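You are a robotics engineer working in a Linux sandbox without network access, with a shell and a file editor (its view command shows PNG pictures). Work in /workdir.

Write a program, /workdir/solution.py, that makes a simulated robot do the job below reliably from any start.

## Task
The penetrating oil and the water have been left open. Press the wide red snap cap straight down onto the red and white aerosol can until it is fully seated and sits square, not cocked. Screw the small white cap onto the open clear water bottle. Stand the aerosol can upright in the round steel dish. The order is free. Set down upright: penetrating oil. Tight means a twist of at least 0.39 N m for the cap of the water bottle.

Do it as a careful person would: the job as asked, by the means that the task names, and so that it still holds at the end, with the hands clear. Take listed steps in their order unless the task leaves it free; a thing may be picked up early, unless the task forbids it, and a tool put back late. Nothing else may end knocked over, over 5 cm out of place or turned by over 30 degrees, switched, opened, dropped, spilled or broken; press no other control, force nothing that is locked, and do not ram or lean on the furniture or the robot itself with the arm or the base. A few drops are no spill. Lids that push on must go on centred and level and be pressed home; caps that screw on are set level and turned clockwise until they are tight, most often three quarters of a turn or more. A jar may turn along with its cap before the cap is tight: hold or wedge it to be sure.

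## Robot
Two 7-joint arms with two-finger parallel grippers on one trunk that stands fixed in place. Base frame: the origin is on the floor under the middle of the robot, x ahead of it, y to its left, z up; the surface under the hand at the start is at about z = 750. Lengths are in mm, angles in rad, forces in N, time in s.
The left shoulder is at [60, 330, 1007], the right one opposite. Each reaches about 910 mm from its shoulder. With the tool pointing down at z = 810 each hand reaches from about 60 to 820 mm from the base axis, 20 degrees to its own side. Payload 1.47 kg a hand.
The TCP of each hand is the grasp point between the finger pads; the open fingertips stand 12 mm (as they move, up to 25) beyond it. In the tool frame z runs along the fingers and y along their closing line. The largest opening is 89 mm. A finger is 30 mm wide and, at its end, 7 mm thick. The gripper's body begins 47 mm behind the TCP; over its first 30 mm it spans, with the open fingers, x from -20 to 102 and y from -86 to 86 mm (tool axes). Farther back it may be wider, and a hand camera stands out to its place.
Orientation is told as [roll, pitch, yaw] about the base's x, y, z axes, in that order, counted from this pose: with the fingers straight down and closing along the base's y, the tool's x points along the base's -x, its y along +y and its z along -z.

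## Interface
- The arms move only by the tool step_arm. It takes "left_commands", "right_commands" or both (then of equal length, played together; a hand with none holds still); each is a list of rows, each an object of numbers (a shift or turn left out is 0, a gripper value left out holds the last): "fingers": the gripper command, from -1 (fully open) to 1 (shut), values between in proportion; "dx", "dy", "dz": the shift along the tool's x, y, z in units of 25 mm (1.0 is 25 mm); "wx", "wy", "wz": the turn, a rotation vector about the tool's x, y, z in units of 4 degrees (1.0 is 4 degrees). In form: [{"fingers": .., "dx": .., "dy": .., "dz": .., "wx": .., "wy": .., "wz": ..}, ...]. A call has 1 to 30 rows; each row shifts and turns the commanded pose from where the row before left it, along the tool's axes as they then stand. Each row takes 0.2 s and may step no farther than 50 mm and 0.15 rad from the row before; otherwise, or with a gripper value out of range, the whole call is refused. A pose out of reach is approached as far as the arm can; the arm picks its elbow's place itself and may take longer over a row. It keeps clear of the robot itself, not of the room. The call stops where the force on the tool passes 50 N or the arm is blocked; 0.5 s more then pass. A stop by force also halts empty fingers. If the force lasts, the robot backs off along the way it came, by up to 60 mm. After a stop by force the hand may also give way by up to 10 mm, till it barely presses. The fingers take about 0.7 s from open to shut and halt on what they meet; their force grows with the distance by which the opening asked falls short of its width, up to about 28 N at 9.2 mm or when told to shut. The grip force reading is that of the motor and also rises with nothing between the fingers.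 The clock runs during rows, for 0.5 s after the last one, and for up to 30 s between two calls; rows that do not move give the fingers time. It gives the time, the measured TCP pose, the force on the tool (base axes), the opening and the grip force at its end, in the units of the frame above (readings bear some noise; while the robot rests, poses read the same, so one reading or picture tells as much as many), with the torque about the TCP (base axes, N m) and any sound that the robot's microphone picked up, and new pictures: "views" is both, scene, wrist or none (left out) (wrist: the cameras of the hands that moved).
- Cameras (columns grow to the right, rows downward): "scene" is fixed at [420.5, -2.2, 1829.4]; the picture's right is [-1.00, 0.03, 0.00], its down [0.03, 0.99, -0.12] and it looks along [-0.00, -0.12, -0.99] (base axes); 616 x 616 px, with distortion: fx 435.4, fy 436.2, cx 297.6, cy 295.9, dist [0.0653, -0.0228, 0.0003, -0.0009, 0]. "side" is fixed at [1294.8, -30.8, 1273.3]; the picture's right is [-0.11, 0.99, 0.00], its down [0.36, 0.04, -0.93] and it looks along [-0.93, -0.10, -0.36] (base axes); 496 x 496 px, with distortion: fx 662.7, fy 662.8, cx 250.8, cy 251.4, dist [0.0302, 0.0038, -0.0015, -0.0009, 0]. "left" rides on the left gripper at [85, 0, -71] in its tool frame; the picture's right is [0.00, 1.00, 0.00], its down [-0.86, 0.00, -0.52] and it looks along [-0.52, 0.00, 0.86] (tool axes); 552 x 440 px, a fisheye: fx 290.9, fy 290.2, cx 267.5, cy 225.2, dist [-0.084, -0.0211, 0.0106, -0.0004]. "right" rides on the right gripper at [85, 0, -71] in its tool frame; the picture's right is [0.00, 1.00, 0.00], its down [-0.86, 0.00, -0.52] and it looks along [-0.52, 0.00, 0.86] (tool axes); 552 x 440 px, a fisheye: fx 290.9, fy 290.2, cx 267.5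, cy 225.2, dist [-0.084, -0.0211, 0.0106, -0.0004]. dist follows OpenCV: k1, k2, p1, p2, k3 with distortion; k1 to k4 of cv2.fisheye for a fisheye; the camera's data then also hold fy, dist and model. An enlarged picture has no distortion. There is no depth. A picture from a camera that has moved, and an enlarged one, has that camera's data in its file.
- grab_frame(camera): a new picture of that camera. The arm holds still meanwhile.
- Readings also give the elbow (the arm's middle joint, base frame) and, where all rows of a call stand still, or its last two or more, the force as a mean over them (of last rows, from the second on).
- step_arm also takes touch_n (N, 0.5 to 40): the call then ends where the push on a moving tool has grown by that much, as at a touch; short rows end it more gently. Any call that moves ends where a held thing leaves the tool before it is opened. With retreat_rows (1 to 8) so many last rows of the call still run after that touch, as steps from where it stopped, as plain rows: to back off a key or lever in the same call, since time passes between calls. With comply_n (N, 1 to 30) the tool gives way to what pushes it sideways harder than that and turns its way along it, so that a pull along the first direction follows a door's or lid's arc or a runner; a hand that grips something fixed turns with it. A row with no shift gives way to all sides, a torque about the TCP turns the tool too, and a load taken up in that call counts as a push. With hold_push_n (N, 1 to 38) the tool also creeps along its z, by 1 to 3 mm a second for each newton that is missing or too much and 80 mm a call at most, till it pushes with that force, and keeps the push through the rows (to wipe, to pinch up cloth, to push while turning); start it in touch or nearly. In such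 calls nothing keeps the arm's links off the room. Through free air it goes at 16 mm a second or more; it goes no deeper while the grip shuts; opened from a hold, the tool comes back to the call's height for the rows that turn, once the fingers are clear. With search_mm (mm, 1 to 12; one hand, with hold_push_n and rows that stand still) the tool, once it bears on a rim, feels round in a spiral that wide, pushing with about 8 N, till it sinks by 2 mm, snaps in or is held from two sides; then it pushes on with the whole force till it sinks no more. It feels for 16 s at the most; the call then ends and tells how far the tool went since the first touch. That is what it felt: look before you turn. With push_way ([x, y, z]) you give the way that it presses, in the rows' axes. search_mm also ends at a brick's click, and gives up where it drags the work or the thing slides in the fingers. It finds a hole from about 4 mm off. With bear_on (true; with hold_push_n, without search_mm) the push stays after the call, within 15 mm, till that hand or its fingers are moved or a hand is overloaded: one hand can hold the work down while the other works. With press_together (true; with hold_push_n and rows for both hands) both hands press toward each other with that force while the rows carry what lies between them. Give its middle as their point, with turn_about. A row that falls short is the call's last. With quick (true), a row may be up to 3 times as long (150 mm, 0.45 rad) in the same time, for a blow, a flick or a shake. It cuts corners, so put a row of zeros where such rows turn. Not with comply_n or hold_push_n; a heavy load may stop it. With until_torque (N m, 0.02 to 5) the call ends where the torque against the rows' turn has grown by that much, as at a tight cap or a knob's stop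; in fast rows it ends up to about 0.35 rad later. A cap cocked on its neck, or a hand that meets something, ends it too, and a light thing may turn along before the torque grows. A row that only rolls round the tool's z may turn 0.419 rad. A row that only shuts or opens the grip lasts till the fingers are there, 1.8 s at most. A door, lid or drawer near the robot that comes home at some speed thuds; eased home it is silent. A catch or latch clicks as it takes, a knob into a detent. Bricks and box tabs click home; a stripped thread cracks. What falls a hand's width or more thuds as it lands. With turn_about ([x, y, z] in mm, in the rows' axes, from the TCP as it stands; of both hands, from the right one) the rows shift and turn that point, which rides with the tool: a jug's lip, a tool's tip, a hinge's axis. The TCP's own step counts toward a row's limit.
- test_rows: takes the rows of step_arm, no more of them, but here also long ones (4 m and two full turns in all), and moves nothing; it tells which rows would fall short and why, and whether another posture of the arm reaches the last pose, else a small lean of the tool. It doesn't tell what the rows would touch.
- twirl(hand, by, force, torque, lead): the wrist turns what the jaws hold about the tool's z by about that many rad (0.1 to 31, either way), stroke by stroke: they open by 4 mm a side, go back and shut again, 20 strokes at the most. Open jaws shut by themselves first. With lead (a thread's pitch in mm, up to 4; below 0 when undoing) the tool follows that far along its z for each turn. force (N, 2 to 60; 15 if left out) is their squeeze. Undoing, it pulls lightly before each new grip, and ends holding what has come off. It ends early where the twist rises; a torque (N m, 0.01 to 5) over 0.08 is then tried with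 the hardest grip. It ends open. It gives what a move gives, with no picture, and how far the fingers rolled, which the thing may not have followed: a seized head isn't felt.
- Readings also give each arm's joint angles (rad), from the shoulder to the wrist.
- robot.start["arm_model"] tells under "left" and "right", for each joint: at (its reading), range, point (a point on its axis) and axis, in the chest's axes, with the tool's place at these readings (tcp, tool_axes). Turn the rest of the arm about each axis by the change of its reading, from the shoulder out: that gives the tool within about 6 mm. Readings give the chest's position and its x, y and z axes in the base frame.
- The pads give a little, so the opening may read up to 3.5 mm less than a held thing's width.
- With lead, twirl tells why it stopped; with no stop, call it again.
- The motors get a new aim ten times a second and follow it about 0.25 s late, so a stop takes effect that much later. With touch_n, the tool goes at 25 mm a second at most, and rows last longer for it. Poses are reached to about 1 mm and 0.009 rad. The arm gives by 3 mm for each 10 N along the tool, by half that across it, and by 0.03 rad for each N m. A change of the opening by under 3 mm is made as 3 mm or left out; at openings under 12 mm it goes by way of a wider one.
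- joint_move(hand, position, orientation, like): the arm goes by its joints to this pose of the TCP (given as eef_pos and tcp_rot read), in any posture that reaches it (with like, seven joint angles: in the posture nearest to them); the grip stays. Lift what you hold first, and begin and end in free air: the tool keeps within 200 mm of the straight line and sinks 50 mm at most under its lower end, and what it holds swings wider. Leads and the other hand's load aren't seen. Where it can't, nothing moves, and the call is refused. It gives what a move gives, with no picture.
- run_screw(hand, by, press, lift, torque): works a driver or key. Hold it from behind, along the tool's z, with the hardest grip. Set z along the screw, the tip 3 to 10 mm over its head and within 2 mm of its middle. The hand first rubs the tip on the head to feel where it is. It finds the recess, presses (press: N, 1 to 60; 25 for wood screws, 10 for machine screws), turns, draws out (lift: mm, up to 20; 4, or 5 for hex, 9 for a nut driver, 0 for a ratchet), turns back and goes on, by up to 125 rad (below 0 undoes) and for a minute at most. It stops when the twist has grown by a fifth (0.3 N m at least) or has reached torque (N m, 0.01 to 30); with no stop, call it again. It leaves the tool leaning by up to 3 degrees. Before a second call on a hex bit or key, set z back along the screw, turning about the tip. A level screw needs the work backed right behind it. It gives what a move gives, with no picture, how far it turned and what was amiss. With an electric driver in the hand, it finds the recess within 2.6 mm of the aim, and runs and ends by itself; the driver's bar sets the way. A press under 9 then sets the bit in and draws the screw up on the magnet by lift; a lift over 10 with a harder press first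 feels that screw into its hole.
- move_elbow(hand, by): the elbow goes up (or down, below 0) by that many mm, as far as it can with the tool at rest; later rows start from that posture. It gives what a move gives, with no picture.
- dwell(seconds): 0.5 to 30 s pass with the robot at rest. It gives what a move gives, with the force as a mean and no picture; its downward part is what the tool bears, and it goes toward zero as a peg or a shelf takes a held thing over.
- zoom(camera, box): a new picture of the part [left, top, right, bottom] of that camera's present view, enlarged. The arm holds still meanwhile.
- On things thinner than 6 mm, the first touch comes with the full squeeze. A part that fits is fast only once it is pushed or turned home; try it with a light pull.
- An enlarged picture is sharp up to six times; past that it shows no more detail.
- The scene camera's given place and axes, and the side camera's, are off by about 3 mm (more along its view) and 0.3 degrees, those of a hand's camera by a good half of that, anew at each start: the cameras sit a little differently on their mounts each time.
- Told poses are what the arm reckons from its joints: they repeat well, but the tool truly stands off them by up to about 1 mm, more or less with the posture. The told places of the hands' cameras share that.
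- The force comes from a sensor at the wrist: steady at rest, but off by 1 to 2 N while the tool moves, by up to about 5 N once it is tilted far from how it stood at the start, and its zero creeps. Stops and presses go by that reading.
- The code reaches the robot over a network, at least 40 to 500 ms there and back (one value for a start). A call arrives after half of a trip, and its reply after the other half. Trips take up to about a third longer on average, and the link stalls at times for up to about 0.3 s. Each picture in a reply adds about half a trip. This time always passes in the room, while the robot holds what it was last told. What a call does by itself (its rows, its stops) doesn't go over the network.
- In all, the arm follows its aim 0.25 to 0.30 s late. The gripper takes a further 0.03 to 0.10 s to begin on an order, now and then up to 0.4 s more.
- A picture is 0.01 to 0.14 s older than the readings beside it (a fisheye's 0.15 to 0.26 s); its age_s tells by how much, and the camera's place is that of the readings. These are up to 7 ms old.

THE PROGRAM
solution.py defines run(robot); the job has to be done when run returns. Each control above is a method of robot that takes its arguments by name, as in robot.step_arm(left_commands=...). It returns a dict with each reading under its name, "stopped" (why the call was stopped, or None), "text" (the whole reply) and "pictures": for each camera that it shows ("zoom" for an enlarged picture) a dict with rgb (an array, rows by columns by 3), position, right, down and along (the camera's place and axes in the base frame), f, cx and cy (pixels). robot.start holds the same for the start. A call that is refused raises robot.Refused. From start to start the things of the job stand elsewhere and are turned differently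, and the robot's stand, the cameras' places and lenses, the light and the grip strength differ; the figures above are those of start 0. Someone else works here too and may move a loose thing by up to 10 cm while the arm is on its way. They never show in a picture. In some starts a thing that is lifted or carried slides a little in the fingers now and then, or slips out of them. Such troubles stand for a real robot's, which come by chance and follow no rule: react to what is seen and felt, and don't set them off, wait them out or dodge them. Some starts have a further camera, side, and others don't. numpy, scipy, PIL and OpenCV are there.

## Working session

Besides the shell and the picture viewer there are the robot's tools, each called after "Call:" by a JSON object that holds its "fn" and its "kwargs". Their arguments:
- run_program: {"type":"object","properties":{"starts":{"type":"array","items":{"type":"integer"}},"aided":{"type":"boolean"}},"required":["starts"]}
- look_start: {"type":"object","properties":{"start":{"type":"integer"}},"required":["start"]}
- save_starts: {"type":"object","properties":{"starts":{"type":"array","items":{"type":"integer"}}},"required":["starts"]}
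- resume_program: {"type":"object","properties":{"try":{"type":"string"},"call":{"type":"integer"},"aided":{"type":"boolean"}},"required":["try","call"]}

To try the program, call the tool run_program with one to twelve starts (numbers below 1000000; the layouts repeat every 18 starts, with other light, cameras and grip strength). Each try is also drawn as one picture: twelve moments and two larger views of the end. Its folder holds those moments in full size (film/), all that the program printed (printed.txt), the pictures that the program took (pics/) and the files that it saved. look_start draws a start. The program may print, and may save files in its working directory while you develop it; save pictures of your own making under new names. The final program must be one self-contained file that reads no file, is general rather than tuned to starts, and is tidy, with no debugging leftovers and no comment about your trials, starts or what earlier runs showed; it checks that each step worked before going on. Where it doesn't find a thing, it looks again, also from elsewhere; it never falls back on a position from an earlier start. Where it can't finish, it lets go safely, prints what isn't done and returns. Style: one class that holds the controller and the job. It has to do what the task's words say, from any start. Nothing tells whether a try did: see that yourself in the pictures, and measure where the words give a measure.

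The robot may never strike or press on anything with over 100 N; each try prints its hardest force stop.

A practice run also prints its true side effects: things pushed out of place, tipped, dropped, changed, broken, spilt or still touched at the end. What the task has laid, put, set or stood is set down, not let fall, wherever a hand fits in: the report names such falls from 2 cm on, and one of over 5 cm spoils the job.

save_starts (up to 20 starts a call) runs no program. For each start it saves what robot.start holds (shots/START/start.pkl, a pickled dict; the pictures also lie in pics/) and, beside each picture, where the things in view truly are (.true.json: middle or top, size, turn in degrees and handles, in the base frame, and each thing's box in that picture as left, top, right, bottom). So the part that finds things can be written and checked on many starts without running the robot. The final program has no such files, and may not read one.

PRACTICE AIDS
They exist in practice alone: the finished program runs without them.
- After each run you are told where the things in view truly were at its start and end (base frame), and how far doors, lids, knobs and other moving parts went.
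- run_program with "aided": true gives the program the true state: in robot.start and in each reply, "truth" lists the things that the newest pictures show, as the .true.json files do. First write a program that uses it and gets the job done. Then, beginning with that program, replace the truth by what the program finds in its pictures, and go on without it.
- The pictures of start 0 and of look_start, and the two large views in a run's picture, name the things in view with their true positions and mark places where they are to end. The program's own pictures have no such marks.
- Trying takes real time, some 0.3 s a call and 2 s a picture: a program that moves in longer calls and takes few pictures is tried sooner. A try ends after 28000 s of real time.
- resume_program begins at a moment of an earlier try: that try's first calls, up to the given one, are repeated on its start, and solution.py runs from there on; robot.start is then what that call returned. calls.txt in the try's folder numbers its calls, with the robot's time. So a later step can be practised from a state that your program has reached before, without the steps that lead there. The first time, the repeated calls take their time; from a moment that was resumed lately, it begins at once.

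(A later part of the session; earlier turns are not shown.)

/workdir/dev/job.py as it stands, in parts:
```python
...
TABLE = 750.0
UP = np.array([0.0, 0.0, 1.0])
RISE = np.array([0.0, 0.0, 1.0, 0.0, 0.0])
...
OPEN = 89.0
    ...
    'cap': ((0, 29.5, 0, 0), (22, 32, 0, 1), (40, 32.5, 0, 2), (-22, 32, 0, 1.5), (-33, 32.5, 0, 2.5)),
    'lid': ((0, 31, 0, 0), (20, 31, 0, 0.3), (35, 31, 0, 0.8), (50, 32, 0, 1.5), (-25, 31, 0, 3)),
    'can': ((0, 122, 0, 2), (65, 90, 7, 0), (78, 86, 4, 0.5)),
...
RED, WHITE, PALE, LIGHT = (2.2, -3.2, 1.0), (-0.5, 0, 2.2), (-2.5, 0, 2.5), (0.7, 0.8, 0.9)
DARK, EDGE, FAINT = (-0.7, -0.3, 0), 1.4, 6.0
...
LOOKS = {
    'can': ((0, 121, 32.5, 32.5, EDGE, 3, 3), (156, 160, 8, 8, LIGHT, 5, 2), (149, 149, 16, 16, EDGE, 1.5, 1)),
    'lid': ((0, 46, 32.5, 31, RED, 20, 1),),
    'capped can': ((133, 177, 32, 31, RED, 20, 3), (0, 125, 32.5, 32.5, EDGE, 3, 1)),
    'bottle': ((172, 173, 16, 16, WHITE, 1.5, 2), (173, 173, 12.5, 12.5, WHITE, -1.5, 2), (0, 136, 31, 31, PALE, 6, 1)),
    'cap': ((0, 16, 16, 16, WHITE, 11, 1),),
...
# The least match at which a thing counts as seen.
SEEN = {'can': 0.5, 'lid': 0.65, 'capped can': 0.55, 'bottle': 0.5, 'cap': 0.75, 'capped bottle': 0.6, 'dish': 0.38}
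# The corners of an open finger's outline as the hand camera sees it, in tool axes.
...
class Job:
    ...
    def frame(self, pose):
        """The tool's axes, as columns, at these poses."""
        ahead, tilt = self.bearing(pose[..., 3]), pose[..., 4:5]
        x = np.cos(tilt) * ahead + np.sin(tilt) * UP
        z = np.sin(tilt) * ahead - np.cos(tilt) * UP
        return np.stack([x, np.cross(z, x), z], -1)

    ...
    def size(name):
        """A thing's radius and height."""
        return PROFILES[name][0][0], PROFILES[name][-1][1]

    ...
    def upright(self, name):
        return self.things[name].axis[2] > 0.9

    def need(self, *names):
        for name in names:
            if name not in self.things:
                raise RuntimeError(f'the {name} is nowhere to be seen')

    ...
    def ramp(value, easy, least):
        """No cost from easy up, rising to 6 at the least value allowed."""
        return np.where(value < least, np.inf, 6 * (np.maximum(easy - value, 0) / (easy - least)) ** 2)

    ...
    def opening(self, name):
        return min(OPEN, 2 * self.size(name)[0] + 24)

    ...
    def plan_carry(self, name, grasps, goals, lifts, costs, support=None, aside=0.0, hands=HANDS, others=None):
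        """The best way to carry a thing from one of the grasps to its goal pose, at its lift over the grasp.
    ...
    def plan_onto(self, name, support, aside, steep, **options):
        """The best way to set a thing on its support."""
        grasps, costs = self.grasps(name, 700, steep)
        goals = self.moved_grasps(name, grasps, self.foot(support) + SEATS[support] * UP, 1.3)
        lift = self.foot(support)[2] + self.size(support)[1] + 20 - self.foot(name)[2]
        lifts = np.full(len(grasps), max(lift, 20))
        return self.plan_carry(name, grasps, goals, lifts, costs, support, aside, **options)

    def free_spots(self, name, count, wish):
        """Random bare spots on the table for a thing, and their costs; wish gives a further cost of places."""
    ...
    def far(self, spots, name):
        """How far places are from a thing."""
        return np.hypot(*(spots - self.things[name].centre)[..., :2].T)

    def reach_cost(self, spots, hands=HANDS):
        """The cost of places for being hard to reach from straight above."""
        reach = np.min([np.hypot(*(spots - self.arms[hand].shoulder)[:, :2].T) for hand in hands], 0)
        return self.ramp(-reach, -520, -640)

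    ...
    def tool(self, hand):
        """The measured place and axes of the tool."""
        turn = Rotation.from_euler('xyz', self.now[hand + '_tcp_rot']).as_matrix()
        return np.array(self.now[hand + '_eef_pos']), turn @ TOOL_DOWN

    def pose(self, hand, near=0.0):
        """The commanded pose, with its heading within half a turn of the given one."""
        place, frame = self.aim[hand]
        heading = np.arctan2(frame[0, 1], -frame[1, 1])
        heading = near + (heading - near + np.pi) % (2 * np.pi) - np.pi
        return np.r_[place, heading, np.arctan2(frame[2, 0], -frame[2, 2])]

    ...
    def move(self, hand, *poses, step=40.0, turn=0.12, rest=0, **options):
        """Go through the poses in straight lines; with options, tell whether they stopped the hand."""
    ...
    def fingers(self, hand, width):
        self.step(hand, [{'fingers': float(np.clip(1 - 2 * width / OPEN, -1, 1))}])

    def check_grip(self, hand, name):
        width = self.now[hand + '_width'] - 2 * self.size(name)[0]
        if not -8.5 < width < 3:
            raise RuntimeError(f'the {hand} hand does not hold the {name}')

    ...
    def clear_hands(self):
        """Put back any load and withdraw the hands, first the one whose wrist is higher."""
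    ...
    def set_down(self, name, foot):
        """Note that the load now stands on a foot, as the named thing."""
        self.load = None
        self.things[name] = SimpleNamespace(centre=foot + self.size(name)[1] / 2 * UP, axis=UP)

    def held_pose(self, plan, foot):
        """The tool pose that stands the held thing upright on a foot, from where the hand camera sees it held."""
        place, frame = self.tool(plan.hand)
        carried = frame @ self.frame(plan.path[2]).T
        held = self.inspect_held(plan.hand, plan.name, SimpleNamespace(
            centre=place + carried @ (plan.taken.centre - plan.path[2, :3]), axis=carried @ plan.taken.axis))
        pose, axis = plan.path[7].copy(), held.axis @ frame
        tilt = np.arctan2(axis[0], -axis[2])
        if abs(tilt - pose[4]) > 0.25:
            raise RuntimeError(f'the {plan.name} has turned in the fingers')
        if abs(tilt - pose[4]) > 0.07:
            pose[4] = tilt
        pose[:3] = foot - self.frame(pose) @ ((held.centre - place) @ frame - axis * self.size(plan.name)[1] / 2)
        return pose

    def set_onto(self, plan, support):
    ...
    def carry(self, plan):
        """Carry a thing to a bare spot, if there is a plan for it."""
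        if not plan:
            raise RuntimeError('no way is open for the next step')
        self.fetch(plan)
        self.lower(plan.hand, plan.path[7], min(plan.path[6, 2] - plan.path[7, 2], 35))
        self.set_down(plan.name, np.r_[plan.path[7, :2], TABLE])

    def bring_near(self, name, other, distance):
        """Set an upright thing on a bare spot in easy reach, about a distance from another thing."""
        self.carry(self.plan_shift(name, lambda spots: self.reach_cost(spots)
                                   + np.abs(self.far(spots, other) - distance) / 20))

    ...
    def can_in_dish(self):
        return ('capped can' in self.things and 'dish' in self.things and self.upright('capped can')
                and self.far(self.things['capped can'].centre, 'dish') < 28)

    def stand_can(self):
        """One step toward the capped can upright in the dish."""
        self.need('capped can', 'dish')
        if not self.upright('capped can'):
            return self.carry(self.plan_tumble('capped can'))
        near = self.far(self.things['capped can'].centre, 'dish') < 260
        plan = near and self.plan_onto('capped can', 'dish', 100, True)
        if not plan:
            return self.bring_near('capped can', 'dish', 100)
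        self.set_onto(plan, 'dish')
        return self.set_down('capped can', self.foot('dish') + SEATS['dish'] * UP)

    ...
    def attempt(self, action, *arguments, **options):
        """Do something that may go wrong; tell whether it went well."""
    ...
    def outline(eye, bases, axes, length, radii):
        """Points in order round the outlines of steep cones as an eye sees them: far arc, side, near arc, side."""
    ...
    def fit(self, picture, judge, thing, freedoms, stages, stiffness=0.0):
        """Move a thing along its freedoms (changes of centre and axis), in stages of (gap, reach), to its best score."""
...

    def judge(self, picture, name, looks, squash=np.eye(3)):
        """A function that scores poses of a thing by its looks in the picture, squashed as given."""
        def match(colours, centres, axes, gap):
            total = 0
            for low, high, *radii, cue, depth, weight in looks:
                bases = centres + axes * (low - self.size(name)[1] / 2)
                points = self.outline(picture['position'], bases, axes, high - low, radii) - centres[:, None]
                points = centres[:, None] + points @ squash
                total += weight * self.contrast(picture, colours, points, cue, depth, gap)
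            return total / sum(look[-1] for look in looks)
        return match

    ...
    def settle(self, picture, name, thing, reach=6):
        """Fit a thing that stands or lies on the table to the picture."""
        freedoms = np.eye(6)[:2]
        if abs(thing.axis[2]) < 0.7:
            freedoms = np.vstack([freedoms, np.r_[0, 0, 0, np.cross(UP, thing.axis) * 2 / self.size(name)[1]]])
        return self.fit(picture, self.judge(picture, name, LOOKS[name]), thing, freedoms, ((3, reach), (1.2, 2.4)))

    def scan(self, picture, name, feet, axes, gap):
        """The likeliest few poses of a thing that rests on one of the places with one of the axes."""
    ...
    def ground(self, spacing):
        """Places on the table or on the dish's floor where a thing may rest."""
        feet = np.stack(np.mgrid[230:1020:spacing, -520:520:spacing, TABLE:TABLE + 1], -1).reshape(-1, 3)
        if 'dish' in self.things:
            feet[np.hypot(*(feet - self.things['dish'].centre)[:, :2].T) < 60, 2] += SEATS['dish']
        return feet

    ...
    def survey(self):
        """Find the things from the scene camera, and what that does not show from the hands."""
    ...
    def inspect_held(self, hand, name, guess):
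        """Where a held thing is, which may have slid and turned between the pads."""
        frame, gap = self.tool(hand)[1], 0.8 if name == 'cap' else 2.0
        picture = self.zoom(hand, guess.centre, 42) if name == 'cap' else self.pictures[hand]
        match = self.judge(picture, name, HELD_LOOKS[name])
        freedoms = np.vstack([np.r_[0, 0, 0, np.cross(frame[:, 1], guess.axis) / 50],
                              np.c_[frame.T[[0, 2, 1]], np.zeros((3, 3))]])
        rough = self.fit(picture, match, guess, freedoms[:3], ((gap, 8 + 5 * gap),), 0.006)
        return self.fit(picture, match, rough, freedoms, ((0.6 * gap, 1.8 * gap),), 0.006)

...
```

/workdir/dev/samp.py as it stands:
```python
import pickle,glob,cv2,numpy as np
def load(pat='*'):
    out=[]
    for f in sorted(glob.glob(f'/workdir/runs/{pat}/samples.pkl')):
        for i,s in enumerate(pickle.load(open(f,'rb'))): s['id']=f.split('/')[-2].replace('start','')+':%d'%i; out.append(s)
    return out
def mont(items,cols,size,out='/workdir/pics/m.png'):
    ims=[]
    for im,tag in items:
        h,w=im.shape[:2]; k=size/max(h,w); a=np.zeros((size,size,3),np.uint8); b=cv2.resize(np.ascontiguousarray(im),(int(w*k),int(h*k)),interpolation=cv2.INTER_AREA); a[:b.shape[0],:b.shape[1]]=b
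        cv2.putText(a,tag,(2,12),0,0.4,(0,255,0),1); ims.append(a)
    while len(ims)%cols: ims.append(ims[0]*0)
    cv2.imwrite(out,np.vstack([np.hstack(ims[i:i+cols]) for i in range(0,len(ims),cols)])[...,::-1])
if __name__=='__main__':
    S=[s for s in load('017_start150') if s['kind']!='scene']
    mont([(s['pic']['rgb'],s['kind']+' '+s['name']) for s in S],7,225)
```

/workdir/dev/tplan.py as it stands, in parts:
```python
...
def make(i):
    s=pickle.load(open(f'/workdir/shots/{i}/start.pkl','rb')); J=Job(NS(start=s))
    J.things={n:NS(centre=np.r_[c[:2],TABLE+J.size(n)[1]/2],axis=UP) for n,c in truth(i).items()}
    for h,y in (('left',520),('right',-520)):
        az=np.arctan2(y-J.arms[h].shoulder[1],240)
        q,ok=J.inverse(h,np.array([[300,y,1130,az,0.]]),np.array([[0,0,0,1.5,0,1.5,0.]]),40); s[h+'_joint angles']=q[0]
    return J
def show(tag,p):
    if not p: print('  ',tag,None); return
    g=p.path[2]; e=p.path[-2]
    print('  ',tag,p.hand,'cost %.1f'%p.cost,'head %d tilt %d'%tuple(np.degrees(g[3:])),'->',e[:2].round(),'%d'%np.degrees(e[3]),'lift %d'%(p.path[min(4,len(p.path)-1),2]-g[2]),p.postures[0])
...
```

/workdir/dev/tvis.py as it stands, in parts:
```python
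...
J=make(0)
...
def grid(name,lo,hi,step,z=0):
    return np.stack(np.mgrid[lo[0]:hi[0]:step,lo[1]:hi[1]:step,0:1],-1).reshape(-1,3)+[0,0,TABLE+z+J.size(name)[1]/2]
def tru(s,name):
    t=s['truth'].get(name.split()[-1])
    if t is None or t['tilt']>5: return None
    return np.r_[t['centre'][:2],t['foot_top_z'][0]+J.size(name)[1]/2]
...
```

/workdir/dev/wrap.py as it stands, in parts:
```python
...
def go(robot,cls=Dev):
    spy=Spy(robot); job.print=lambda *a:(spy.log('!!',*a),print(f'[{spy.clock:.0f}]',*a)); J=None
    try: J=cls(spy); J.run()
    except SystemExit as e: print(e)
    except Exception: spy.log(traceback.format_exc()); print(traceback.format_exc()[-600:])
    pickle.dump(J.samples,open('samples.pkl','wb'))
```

View /workdir/pics/m.png

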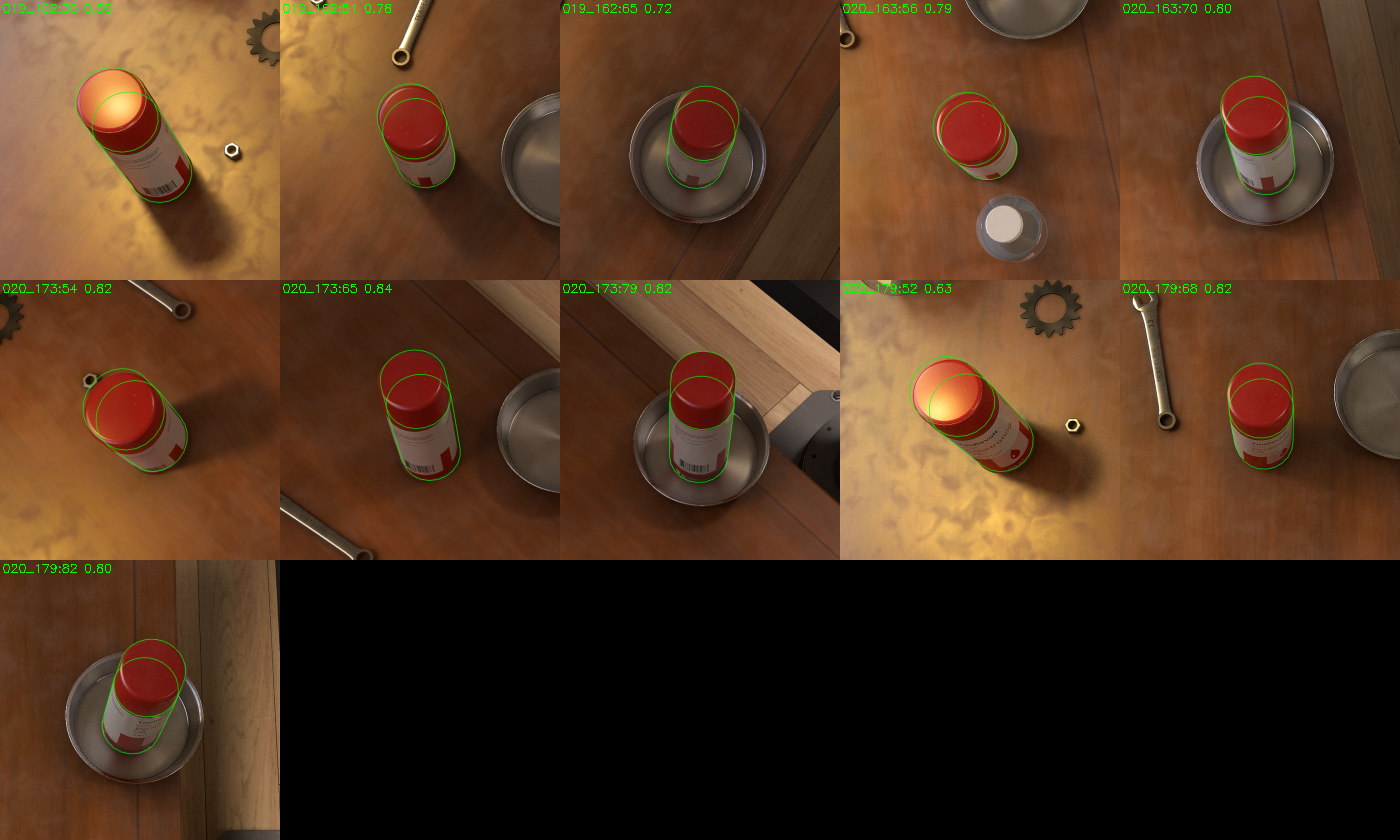

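```bash
cd /workdir/dev; cat > /tmp/t.py <<'E'
import sys; sys.path.insert(0,'/workdir/dev')
from tvis import *
import job
P=[];N=[];NC=[]
for s in load():
    T=s['truth']
    if s['name']!='capped can' or 'can' not in T or 'lid' not in T: continue
    capped=T['lid']['centre'][2]>880 and T['lid']['tilt']<5
    s['pic']['position']=np.array(s['pic']['position'])
    if s['kind']=='scenezoom' and capped:
        s['found']=NS(centre=tru(s,'capped can'),axis=UP); P.append(s)
    if s['kind']=='zoom' and s['found'].axis[2]>.9:
        near=np.hypot(*(s['found'].centre-T['can']['centre'])[:2])<30
        if capped and near: P.append(s)
        elif T['lid']['centre'][2]<800: (NC if near else N).append(s)
print(len(P),len(N),len(NC))
def ev(L):
    job.LOOKS['capped can']=L
    r=[np.sort([J.settle(s['pic'],'capped can',s['found'],15 if s['kind']=='scenezoom' else 6).score for s in X]) for X in (P,N,NC)]
    print(L,'\n  true',r[0][:6],np.median(r[0]).round(2),'false',r[1][-3:],'at can',r[2][-3:])
ev(((133, 177, 32, 31, RED, 20, 3), (0, 125, 32.5, 32.5, EDGE, 3, 1)))
ev(((133, 177, 32, 31, RED, 20, 2), (0, 125, 32.5, 32.5, EDGE, 3, 1)))
ev(((133, 177, 32, 31, RED, 4, 2), (0, 125, 32.5, 32.5, EDGE, 3, 1)))
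ev(((133, 177, 32, 31, RED, 4, 2), (15, 115, 32.5, 32.5, PALE, 8, 1)))
ev(((133, 177, 32, 31, RED, 8, 3), (15, 115, 32.5, 32.5, PALE, 8, 1),(0, 177, 32.5, 32, EDGE, 3, 2)))
ev(((133, 177, 32, 31, RED, 8, 3), (0, 177, 32.5, 32, EDGE, 3, 2)))
E
python3 /tmp/t.py
```

```text
11 29 0
((133, 177, 32, 31, (2.2, -3.2, 1.0), 20, 3), (0, 125, 32.5, 32.5, 1.4, 3, 1)) 
  true [0.55 0.63 0.72 0.78 0.79 0.8 ] 0.8 false [0.53 0.54 0.54] at can []
((133, 177, 32, 31, (2.2, -3.2, 1.0), 20, 2), (0, 125, 32.5, 32.5, 1.4, 3, 1)) 
  true [0.56 0.62 0.68 0.75 0.76 0.77] 0.77 false [0.51 0.52 0.52] at can []
((133, 177, 32, 31, (2.2, -3.2, 1.0), 4, 2), (0, 125, 32.5, 32.5, 1.4, 3, 1)) 
  true [0.66 0.69 0.71 0.72 0.74 0.74] 0.74 false [0.34 0.35 0.35] at can []
((133, 177, 32, 31, (2.2, -3.2, 1.0), 4, 2), (15, 115, 32.5, 32.5, (-2.5, 0, 2.5), 8, 1)) 
  true [0.52 0.53 0.54 0.56 0.58 0.59] 0.59 false [0.23 0.23 0.23] at can []
((133, 177, 32, 31, (2.2, -3.2, 1.0), 8, 3), (15, 115, 32.5, 32.5, (-2.5, 0, 2.5), 8, 1), (0, 177, 32.5, 32, 1.4, 3, 2)) 
  true [0.59 0.59 0.61 0.64 0.66 0.67] 0.67 false [0.33 0.33 0.33] at can []
((133, 177, 32, 31, (2.2, -3.2, 1.0), 8, 3), (0, 177, 32.5, 32, 1.4, 3, 2)) 
  true [0.7  0.72 0.73 0.79 0.79 0.8 ] 0.8 false [0.43 0.43 0.43] at can []
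```

```bash
cd /workdir/dev; cat > /tmp/t.py <<'E'
import sys; sys.path.insert(0,'/workdir/dev')
from tvis import *
import job
S=load()
for s in S: s['pic']['position']=np.array(s['pic']['position'])
def capped(T): return 'lid' in T and T['lid']['centre'][2]>880 and T['lid']['tilt']<5
def ev(name,L):
    job.LOOKS[name]=L; P=[];N=[];H=[];C=[]
    for s in S:
        T=s['truth']
        if 'lid' not in T or 'can' not in T: continue
        there=capped(T) if name=='capped can' else T['lid']['centre'][2]<780 and T['lid']['tilt']<5
        c=tru(s,name) if there else None
        if s['kind']=='zoom' and s['name']==name and s['found'].axis[2]>.9 and T['lid']['tilt']<5:
            (P if c is not None and np.hypot(*(s['found'].centre-c)[:2])<30 else N).append(J.settle(s['pic'],name,s['found']).score)
        if s['kind']=='hand' and s['name']==name and c is not None:
            g=grid(name,c-61,c+61,4.); g[:,2]=c[2]-J.size(name)[1]/2
            f=J.scan(s['pic'],name,g,[UP],4)[0]; H.append((f.score,np.hypot(*(f.centre-c)[:2])))
        if s['kind']=='scene' and c is not None and len(C)<14 and hash(s['id'])%2:
            J.things={}; f=J.scan(s['pic'],name,J.ground(4.),[UP],4)
            ok=[t.score for t in f if np.hypot(*(t.centre-c)[:2])<25]; no=[t.score for t in f if np.hypot(*(t.centre-c)[:2])>=25]
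            C.append((max(ok+[0]),max(no+[0])))
    H=np.array(H); C=np.array(C)
    print(name,L,'\n  zoom true',np.sort(P)[:3],np.median(P).round(2),'false',np.sort(N)[-2:],'hand',np.sort(H[:,0])[:3],'err',np.sort(H[:,1])[-3:],np.median(H[:,1]).round(1),'coarse',np.sort(C[:,0])[:3],'lead',np.sort(C[:,0]-C[:,1])[:3])
ev('capped can',((133, 177, 32, 31, RED, 20, 3), (0, 125, 32.5, 32.5, EDGE, 3, 1)))
ev('capped can',((133, 177, 32, 31, RED, 5, 2), (0, 125, 32.5, 32.5, EDGE, 3, 1)))
ev('lid',((0, 46, 32.5, 31, RED, 20, 1),))
ev('lid',((0, 46, 32.5, 31, RED, 5, 1),))
E
PYTHONHASHSEED=1 python3 /tmp/t.py
```

```text
capped can ((133, 177, 32, 31, (2.2, -3.2, 1.0), 20, 3), (0, 125, 32.5, 32.5, 1.4, 3, 1)) 
  zoom true [0.55 0.63 0.72] 0.8 false [0.54 0.54] hand [0.54 0.54 0.58] err [7.24 9.03 9.33] 1.8 coarse [0.33 0.38 0.38] lead [0.05 0.09 0.1 ]
capped can ((133, 177, 32, 31, (2.2, -3.2, 1.0), 5, 2), (0, 125, 32.5, 32.5, 1.4, 3, 1)) 
  zoom true [0.67 0.68 0.69] 0.75 false [0.37 0.38] hand [0.57 0.57 0.6 ] err [7.45 8.85 8.88] 1.9 coarse [0.47 0.49 0.53] lead [0.18 0.18 0.2 ]
lid ((0, 46, 32.5, 31, (2.2, -3.2, 1.0), 20, 1),) 
  zoom true [0.8  0.84 0.85] 0.88 false [0.5  0.51] hand [0.76 0.8  0.8 ] err [4.27 4.96 5.08] 1.5 coarse [0.55 0.6  0.6 ] lead [0.29 0.3  0.39]
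lid ((0, 46, 32.5, 31, (2.2, -3.2, 1.0), 5, 1),) 
  zoom true [0.78 0.8  0.8 ] 0.84 false [0.49 0.49] hand [0.69 0.73 0.77] err [4.23 4.96 5.2 ] 1.5 coarse [0.56 0.56 0.57] lead [0.26 0.28 0.31]
```

```bash
cd /workdir/dev; cp job.py job_v2.py; cat > /tmp/e.py <<'E'
import re
s=open('/workdir/dev/job.py').read()
def rep(a,b):
    global s
    assert s.count(a)==1,(s.count(a),a)
    s=s.replace(a,b)
rep("'lid': ((0, 31, 0, 0), (20, 31, 0, 0.3), (35, 31, 0, 0.8), (50, 32, 0, 1.5), (-25, 31, 0, 3)),",
    "'lid': ((35, 31, 0, 0), (20, 31, 0, 1), (50, 32, 0, 0.7), (0, 31, 0, 2), (-25, 31, 0, 4)),")
rep("'lid': ((0, 46, 32.5, 31, RED, 20, 1),),","'lid': ((0, 46, 32.5, 31, RED, 6, 1),),")
rep("'capped can': ((133, 177, 32, 31, RED, 20, 3), (0, 125, 32.5, 32.5, EDGE, 3, 1)),","'capped can': ((133, 177, 32, 31, RED, 5, 2), (0, 125, 32.5, 32.5, EDGE, 3, 1)),")
rep("'lid': 0.65, 'capped can': 0.55,","'lid': 0.62, 'capped can': 0.52,")
rep('''    def judge(self, picture, name, looks, squash=np.eye(3)):
        """A function that scores poses of a thing by its looks in the picture, squashed as given."""''',
'''    def judge(self, picture, name, looks):
        """A function that scores poses of a thing by its looks in the picture."""''')
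rep('''                points = self.outline(picture['position'], bases, axes, high - low, radii) - centres[:, None]
                points = centres[:, None] + points @ squash
''','''                points = self.outline(picture['position'], bases, axes, high - low, radii)
''')
rep('''        """Where a held thing is, which may have slid and turned between the pads."""''','''        """Where a held thing is, which may have slid between the pads."""''')
rep('''        freedoms = np.vstack([np.r_[0, 0, 0, np.cross(frame[:, 1], guess.axis) / 50],
                              np.c_[frame.T[[0, 2, 1]], np.zeros((3, 3))]])
        rough = self.fit(picture, match, guess, freedoms[:3], ((gap, 8 + 5 * gap),), 0.006)
''','''        freedoms = np.c_[frame.T[[0, 2, 1]], np.zeros((3, 3))]
        rough = self.fit(picture, match, guess, freedoms[:2], ((gap, 10 + 5 * gap),), 0.004)
''')
rep('''        pose, axis = plan.path[7].copy(), held.axis @ frame
        tilt = np.arctan2(axis[0], -axis[2])
        if abs(tilt - pose[4]) > 0.25:
            raise RuntimeError(f'the {plan.name} has turned in the fingers')
        if abs(tilt - pose[4]) > 0.07:
            pose[4] = tilt
        pose[:3] = foot - self.frame(pose) @ ((held.centre - place) @ frame - axis * self.size(plan.name)[1] / 2)
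        return pose
''','''        offset = (held.centre - held.axis * self.size(plan.name)[1] / 2 - place) @ frame
        return np.r_[foot - self.frame(plan.path[7]) @ offset, plan.path[7, 3:]]
''')
rep("self.plan_onto('capped can', 'dish', 100, True)","self.plan_onto('capped can', 'dish', 115, True)")
open('/workdir/dev/job.py','w').write(s)
E
python3 /tmp/e.py; grep -n "V held cap " -B12 -A12 ../runs/019_start162/log.txt | cut -c1-190 | sed -n 1,45p
```

```text
40-        ~ bottle [397, 18, 844] 0 19
41-35 [60.6] creep/move/step l [560.7, -21.8, 821.0] F [0.0, 0.1, 0.1] Mz 0.02 w 56.0 0.0  
42-        ~ bottle [397, 19, 844] 0 19
43-   V inspect left cap 0.92 err [-0.7, -0.2, 0.0] miss [-1.54  0.66  0.  ] mount [ 0.21 -1.4  -0.81] #12
44-37 [61.9] fetch/move/step l [559.7, -20.9, 821.0] F [0.1, 0.2, 0.0] Mz 0.02 w 56.0 0.1  
45-38 [64.2] creep/move/step l [559.1, -21.5, 779.4] F [-0.4, 0.1, 0.0] Mz 0.02 w 56.0 0.0  
46-39 [66.0] grip/fingers/step l [559.1, -21.5, 779.7] F [-0.2, -0.1, 0.3] Mz 0.01 w 31.6 27.4  
47-        ~ cap [560, -21, 758] 0 -90
48-40 [68.5] fetch/move/step l [393.7, 17.6, 987.2] F [-0.6, 0.3, -0.4] Mz 0.02 w 31.6 27.6  
49-        ~ cap [395, 18, 967] 1 -100
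50-        ~ cap [396, 17, 967] 1 -100
51-   V inspect left bottle 0.47 err [-0.5, -0.2, 0.0] miss [1.44 0.9  0.  ] mount [ 0.21 -1.4  -0.81] #13
52:   V held cap 0.44 err [6.2, 2.6, 11.1] slid [  8.75   0.   -12.47] tilt -7.0 #14
53-43 [70.5] set_onto/move/step l [386.8, 15.6, 970.0] F [-0.2, 0.0, 0.2] Mz 0.02 w 31.6 27.7  
54-        ~ cap [391, 16, 950] 6 -100
55-44 [71.3] lower/move/step l [387.1, 14.9, 965.2] F [-1.6, 1.4, 8.1] Mz 0.05 w 31.6 27.9  
56-        ~ bottle [397, 18, 844] 0 19
57-        ~ cap [391, 16, 946] 7 -100
58-45 [72.5] lower/move/step l [386.9, 15.0, 965.2] F [-0.7, 0.0, 1.0] Mz 0.02 w 31.6 28.2 stopped in row 2 (left hand): the force on the tool changed by as much as was asked; the commanded 
59-46 [87.6] close_bottle/set_onto/step l [390.4, 15.4, 957.6] F [-0.2, 0.1, 0.0] Mz 0.01 w 31.6 27.7 stopped in row 3 (left hand): it sank and bears again, or is held from two sides; the co
60-        ~ bottle [396, 18, 844] 1 21
61-        ~ cap [394, 16, 938] 7 -100
62:   V held cap 0.43 err [-1.7, -0.0, -2.1] slid [-0.7   0.    0.32] tilt 2.8 #15
63-49 [89.5] screw_cap/fingers/step l [390.5, 15.2, 957.6] F [-0.4, 0.0, -0.3] Mz 0.01 w 47.6 0.0  
64-        ~ cap [395, 17, 937] 1 -100
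65-50 [92.0] screw_cap/move/step l [390.9, 14.9, 957.8] F [-0.8, 0.1, 0.1] Mz 0.03 w 47.6 0.0  
66-51 [92.8] stroke/fingers/step l [390.8, 15.0, 958.2] F [-0.9, 0.5, 0.2] Mz 0.02 w 47.6 0.1  
67-52 [96.5] stroke/move/step l [396.7, 18.4, 957.9] F [-0.3, 0.5, -0.1] Mz 0.01 w 47.6 0.1  
68-53 [97.7] grip/fingers/step l [396.7, 18.3, 958.0] F [0.0, 0.0, 0.4] Mz -0.01 w 31.2 27.6  
69-54 [104.4] stroke/move/step l [395.8, 17.1, 956.5] F [-0.5, -4.3, 0.0] Mz 0.03 w 31.2 28.2  
70-        ~ bottle [396, 19, 844] 1 21
71-        ~ cap [396, 19, 935] 1 123
72-55 [106.0] stroke/move/step l [395.5, 17.4, 956.5] F [-0.7, -4.4, -0.1] Mz 0.05 w 31.2 28.0  
73-        ~ bottle [396, 19, 845] 1 21
74-        ~ cap [397, 19, 935] 1 100
```

```bash
cd /workdir/dev; cat > theld2.py <<'E'
import sys; sys.path.insert(0,'/workdir/dev')
from tvis import *
import job
def held(s):
    s['pic']['position']=np.array(s['pic']['position'])
    J.tool=lambda h:s['tool']; J.zoom=lambda *a:s['pic']; J.pictures={'left':s['pic']}
    return J.inspect_held('left',s['name'],s['guess'])
if __name__=='__main__':
  for s in load(sys.argv[1]):
    if s['kind']=='held' and 'found' in s and s['name'] in sys.argv[2:]:
        t=held(s); T=s['truth'][s['name'].split()[-1]]
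        print(s['id'],s['name'],'%.2f'%t.score,'err',t.centre-T['centre'],'slid',(t.centre-s['guess'].centre)@s['tool'][1],T['tilt'])
E
python3 theld2.py '0[12][90]*' cap 'capped can'
```

```text
019_162:14 cap 0.86 err [1.14 0.37 2.31] slid [ 3.35  0.94 -3.61] 1
019_162:15 cap 0.86 err [-1.55 -0.36 -0.79] slid [-0.44  0.36 -1.02] 7
019_162:55 capped can 0.52 err [-0.51 -0.87  5.7 ] slid [-1.4   0.36  2.6 ] 0
019_162:56 capped can 0.46 err [ 0.13 -2.65  5.58] slid [ 0.   -0.36  2.12] 0
020_163:15 cap 0.92 err [0.35 0.9  0.34] slid [-0.9  -0.36  0.36] 0
020_163:16 cap 0.91 err [-0.94  1.51 -1.25] slid [-1.78 -0.14  1.24] 0
020_163:60 capped can 0.52 err [1.05 0.46 5.26] slid [-0.6   0.36  1.64] 0
020_163:61 capped can 0.45 err [1.07 0.09 4.46] slid [-1.4  -0.    2.44] 0
020_173:28 cap 0.87 err [-1.2  -0.87 -0.1 ] slid [-0.78  0.22  0.8 ] 0
020_173:29 cap 0.89 err [-0.85 -1.17 -0.17] slid [-0.66  0.22  0.48] 1
020_173:69 capped can 0.59 err [-1.03 -0.32  4.06] slid [-0.84 -0.84  3.64] 0
020_173:70 capped can 0.58 err [-0.95 -0.11  4.  ] slid [-0.84 -0.84  3.4 ] 0
020_179:28 cap 0.91 err [-0.86  1.11  3.05] slid [ 1.65 -1.58 -2.64] 0
020_179:29 cap 0.91 err [-2.   -0.36  0.62] slid [ 0.46 -1.3  -0.99] 1
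020_179:72 capped can 0.56 err [-0.11 -0.36  3.24] slid [-1.76 -0.36  3.96] 0
020_179:73 capped can 0.47 err [-1.55 -0.09  3.74] slid [0.   0.   3.16] 0
```

```bash
cd /workdir/dev; cat > /tmp/ed.py <<'E'
class Ed:
    def __init__(s,p='/workdir/dev/job.py'): s.p=p; s.s=open(p).read()
    def rep(s,a,b):
        assert s.s.count(a)==1,(s.s.count(a),a)
        s.s=s.s.replace(a,b)
    def meth(s,name,new):
        """replace a whole method (without decorator) by new text"""
        import re
        m=re.search(r'^    def %s\(.*?(?=^    (?:def |@|# ---)|^def run|\Z)'%name,s.s,re.S|re.M); assert m,name
        tail='\n\n' if s.s[m.end():].startswith('def run') else '\n'
        s.s=s.s[:m.start()]+(new.strip('\n')+'\n'+tail if new else '')+s.s[m.end():]
    def save(s): open(s.p,'w').write(s.s)
E
cp /tmp/ed.py ed.py; cat > /tmp/e.py <<'E'
import sys; sys.path.insert(0,'/workdir/dev')
from ed import Ed
e=Ed()
e.rep('''# Quarter turns about the closing line: first tilt in degrees, lift, the thing's centre in tool axes.
TUMBLES = {'cap': (-33, 22, (5.5, 0, 23)), 'lid': (-33, 28, (0, 0, 8)),
           'can': (-25, 90, (0, 0, 8)), 'capped can': (-25, 90, (0, 0, 8))}
''','''# Quarter turns about the closing line that stand up a fallen thing: first and last tilt in degrees.
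TUMBLES = {'cap': ((-33, 57), (57, -33)), 'lid': ((-33, 57), (57, -33)),
           'can': ((-25, 65), (25, -65)), 'capped can': ((-25, 65), (25, -65))}
''')
e.rep("ATTEMPTS = 8\n","ROUNDS, FAILURES = 40, 8\n")
e.rep("        self.surveyed = False\n        self.sounds","        self.sounds")
e.rep("self.now, self.surveyed = reply, False","self.now = reply")
e.rep('''    def foot(self, name):''','''    def rest_height(self, name, axis):
        """How high a thing's centre is over what it stands or lies on."""
        radius, height = self.size(name)
        return height / 2 if abs(axis[2]) > 0.7 else radius

    def foot(self, name):''')
e.rep('''        top = self.things[name].centre[2] + max(self.size(name)[1] * abs(self.things[name].axis[2]) / 2,
                                                self.size(name)[0] * (1 - abs(self.things[name].axis[2])))
        hover = grasps.copy()
        hover[:, 2] = top + 55
''','''        hover = grasps.copy()
        hover[:, 2] = self.things[name].centre[2] + self.rest_height(name, self.things[name].axis) + 55
''')
e.rep('''        radius, height = self.size(name)
        places = feet + UP * (height / 2 if abs(axes[0][2]) > 0.7 else radius)
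''','''        places = feet + UP * self.rest_height(name, axes[0])
''')
e.rep('''        radius, height = self.size(name)
        rest = known.centre - UP * (height / 2 if abs(known.axis[2]) > 0.7 else radius)
''','''        rest = known.centre - UP * self.rest_height(name, known.axis)
''')
e.rep('''    @staticmethod
    def hand_balls(width):
        """The hand as balls (x, y, z, radius) in tool axes: 8 for the fingers, then the body, the wrist last."""
        side, tip = width / 2, 25.5 - 13.5 * (width / OPEN) ** 2.8
''','''    @staticmethod
    def fingertip(width):
        """How far beyond the TCP the fingers end at an opening."""
        return 25.5 - 13.5 * (width / OPEN) ** 2.8

    def hand_balls(self, width):
        """The hand as balls (x, y, z, radius) in tool axes: 8 for the fingers, then the body, the wrist last."""
        side, tip = width / 2, self.fingertip(width)
''')
e.meth('plan_tumble','''
    def plan_tumble(self, name):
        """The best way to turn a fallen thing a quarter turn toward upright, the fingertips clear of the table."""
        thing, count, (radius, height) = self.things[name], 1500, self.size(name)
        first, last = np.radians(self.random.choice(TUMBLES[name], count).T)
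        heading = self.random.uniform(-np.pi, np.pi, count)
        if abs(thing.axis[2]) < 0.7:
            heading = np.arctan2(thing.axis[1], thing.axis[0]) + np.pi * (last < first)
        before = self.rest_height(name, thing.axis)
        after = radius + height / 2 - before
        spots, costs = self.free_spots(name, count, lambda spots: self.reach_cost(spots) + self.far(spots, name) / 40)
        grasps = np.c_[np.tile(thing.centre, (count, 1)), heading, first]
        goals = np.c_[spots + after * UP, heading + self.random.uniform(-3, 3, count), last]
        offset = 0
        for poses, room in ((grasps, before - 2.5), (goals, after + 2)):
            up = self.frame(poses)[:, 2]
            sag = 15 * np.abs(up[:, :1]) - self.fingertip(2 * radius) * up[:, 2:]
            offset = offset + up * np.maximum(sag - room, 8)
        for poses in (grasps, goals):
            poses[:, :3] += np.einsum('nij,nj->ni', self.frame(poses), offset)
        lifts = np.hypot(radius, height / 2) + 12 - before + self.random.choice((0, 45), count)
        return self.plan_carry(name, grasps, goals, lifts, costs + lifts / 25)
''')
e.rep('''            if not plan.carry:
                return None
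            plan.cost += plan.carry.cost
''','''            plan.cost += plan.carry.cost if plan.carry else np.inf
''')
e.meth('held_pose','''
    def carried(self, plan):
        """Where the load is if it has not slid in the fingers."""
        place, frame = self.tool(plan.hand)
        turn = frame @ self.frame(plan.path[2]).T
        return SimpleNamespace(centre=place + turn @ (plan.taken.centre - plan.path[2, :3]), axis=turn @ plan.taken.axis)

    def held_pose(self, plan, foot):
        """The tool pose that stands the held thing on a foot, from where the hand camera sees it held."""
        place, frame = self.tool(plan.hand)
        held = self.inspect_held(plan.hand, plan.name, self.carried(plan))
        offset = (held.centre - held.axis * self.size(plan.name)[1] / 2 - place) @ frame
        return np.r_[foot - self.frame(plan.path[7]) @ offset, plan.path[7, 3:]]
''')
e.rep('''        self.set_down(plan.name, np.r_[plan.path[7, :2], TABLE])
''','''        self.check_grip(plan.hand, plan.name)
        thing = self.carried(plan)
        thing.centre[2] = TABLE + self.rest_height(plan.name, thing.axis)
        self.load, self.things[plan.name] = None, thing

    def stand_up(self, name):
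        """Turn a fallen thing upright, a quarter turn at a time."""
        while not self.upright(name):
            self.carry(self.plan_tumble(name))
            self.clear_hands()
''')
e.s=e.s.replace("return self.carry(self.plan_tumble(name))","return self.stand_up(name)").replace("return self.carry(self.plan_tumble('capped can'))","return self.stand_up('capped can')").replace("return self.carry(self.plan_tumble('cap'))","return self.stand_up('cap')")
e.rep('''        self.move(hand, pose + 25 * RISE, step=8)
''','''        self.move(hand, pose + 25 * RISE, step=8)
        if not self.snapped:
            raise RuntimeError('the lid has not snapped home')
''')
e.rep('''        if not plan:
            self.need('cap')
            return self.bring_near('cap', 'bottle', 190)
''','''        if not plan:
            if not self.can_in_dish():
                raise RuntimeError('there is no room yet to hold the bottle')
            return self.bring_near(name, name, 40)
        if name == 'bottle' and not plan.carry:
            return self.bring_near('cap', 'bottle', 190)
''')
e.meth('can_closed','')
e.meth('bottle_closed','')
e.meth('take_stock','''
    def take_stock(self):
        self.clear_hands()
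        self.survey()

    def undone(self):
        """The steps that are still needed, each with what is lacking."""
        steps = {}
        if not (self.tight and 'capped bottle' in self.things):
            steps[self.close_bottle] = 'the water bottle is not screwed shut'
        if not (self.snapped and 'capped can' in self.things):
            steps[self.close_can] = 'the lid is not pressed home on the can'
        if not self.can_in_dish():
            steps[self.stand_can] = 'the can does not stand in the dish'
        return steps
''')
e.meth('run','''
    def run(self):
        """Take the needed step that has failed least, till none is left; the dish waits for the lid."""
        failures = {self.close_bottle: 0, self.close_can: 0, self.stand_can: 3}
        for rounds_left in range(ROUNDS, -1, -1):
            if self.attempt(self.take_stock):
                steps = [step for step in self.undone() if failures[step] < FAILURES]
                if not steps or not rounds_left:
                    break
                step = min(steps, key=failures.get)
                failures[step] += not self.attempt(step)
        for lack in self.undone().values():
            print('Not done:', lack)
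''')
e.save()
E
python3 /tmp/e.py && cat > /workdir/dev/shim.py <<'E'
import sys; sys.path.insert(0,'/workdir/dev')
import wrap
def run(robot): wrap.go(robot)
E
cat > /tmp/t.py <<'E'
import sys; sys.path.insert(0,'/workdir/dev')
from tplan import *
J=make(5)
for name in ('lid','cap','can'):
    c0=J.things[name].centre.copy()
    for ax in ((0,0,-1),(1,0,0),(-1,0,0),(0,1,0),(0,-1,0)):
        if name=='can' and ax[2]: continue
        ax=np.array(ax,float); J.things[name]=NS(centre=np.r_[c0[:2],TABLE+J.rest_height(name,ax)],axis=ax)
        t=time.time(); p=J.plan_tumble(name); show(name+str(ax),p)
        if p: print('       offset',(J.things[name].centre-p.path[2,:3])@J.frame(p.path[2]),'new axis',J.frame(p.path[7])@J.frame(p.path[2]).T@ax,'z',p.path[:,2]-TABLE,'%.1f s'%(time.time()-t))
    J.things[name]=NS(centre=c0,axis=UP)
E
python3 /tmp/t.py
```

```text
   lid[ 0.  0. -1.] right cost 8.9 head 92 tilt 57 -> [ 603. -212.] 109 lift 29 [ 0.25  0.47 -0.2   1.71  1.17  1.29 -2.1 ]
       offset [-2.35 -0.   11.07] new axis [ 0.34 -0.94 -0.  ] z [200.   100.5   30.75  60.08  60.08  60.08  60.08  41.   200.  ] 0.9 s
   lid[1. 0. 0.] None
   lid[-1.  0.  0.] None
   lid[0. 1. 0.] None
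   lid[ 0. -1.  0.] right cost 7.6 head 90 tilt 57 -> [ 613. -194.] 92 lift 19 [-0.36  0.49  0.55  1.77  0.91  1.02 -1.98]
       offset [-2.35 -0.   11.07] new axis [ 0. -0.  1.] z [200.   121.    41.    60.08  60.08  60.08  60.08  30.75 200.  ] 0.7 s
   cap[ 0.  0. -1.] left cost 12.1 head -99 tilt -33 -> [573.  81.] -94 lift 21 [ 0.82  0.69 -0.12  1.16 -0.41  1.62 -0.96]
       offset [ 6.   -0.   24.02] new axis [-0.08 -1.   -0.  ] z [200.    71.    31.41  53.3   53.3   53.3   53.3   24.05 200.  ] 0.5 s
   cap[1. 0. 0.] None
   cap[-1.  0.  0.] None
   cap[0. 1. 0.] None
   cap[ 0. -1.  0.] None
   can[1. 0. 0.] None
   can[-1.  0.  0.] None
   can[0. 1. 0.] None
   can[ 0. -1.  0.] right cost 20.2 head -90 tilt -25 -> [ 625. -196.] -79 lift 111 [0.15 0.61 0.01 1.3  0.46 1.23 1.49]
       offset [-3.87 -0.   10.63] new axis [-0.  0.  1.] z [200.   120.    40.5   70.5  151.81 151.81 151.81  88.5  200.  ] 0.8 s
```

```bash
cd /workdir/dev; cat > /tmp/t.py <<'E'
import sys; sys.path.insert(0,'/workdir/dev')
from tplan import *
J=make(5)
oc=J.choose
def ch(hand,paths,costs,others=None):
    arm=J.arms[hand]; wrist = paths[..., :3] - 247 * J.frame(paths)[..., 2]
    stretch = np.linalg.norm(wrist - arm.shoulder, axis=-1)
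    rough = costs + J.ramp(-stretch.max(1), -600, -720) + J.ramp(stretch.min(1), 300, 150)
    idx=np.argsort(rough)[:120]; idx=idx[np.isfinite(rough[idx])]
    print('     ',hand,'finite room',np.isfinite(costs).sum(),'rough',np.isfinite(rough).sum(),'tilts',np.unique(np.degrees(paths[idx,2,4]).round(),return_counts=True),'dh',np.percentile(paths[idx,7,3]-paths[idx,2,3],[0,25,50,75,100]) if len(idx) else '')
    return oc(hand,paths,costs,others)
J.choose=ch
for name in ('lid',):
    c0=J.things[name].centre.copy()
    for ax in ((-1,0,0),(0,1,0)):
        ax=np.array(ax,float); J.things[name]=NS(centre=np.r_[c0[:2],TABLE+J.rest_height(name,ax)],axis=ax)
        t=time.time(); p=J.plan_tumble(name); show(name+str(ax),p)
E
python3 /tmp/t.py
```

```text
      left finite room 0 rough 0 tilts (array([], dtype=float64), array([], dtype=int64)) dh 
      right finite room 0 rough 0 tilts (array([], dtype=float64), array([], dtype=int64)) dh 
   lid[-1.  0.  0.] None
      left finite room 0 rough 0 tilts (array([], dtype=float64), array([], dtype=int64)) dh 
      right finite room 0 rough 0 tilts (array([], dtype=float64), array([], dtype=int64)) dh 
   lid[0. 1. 0.] None
```

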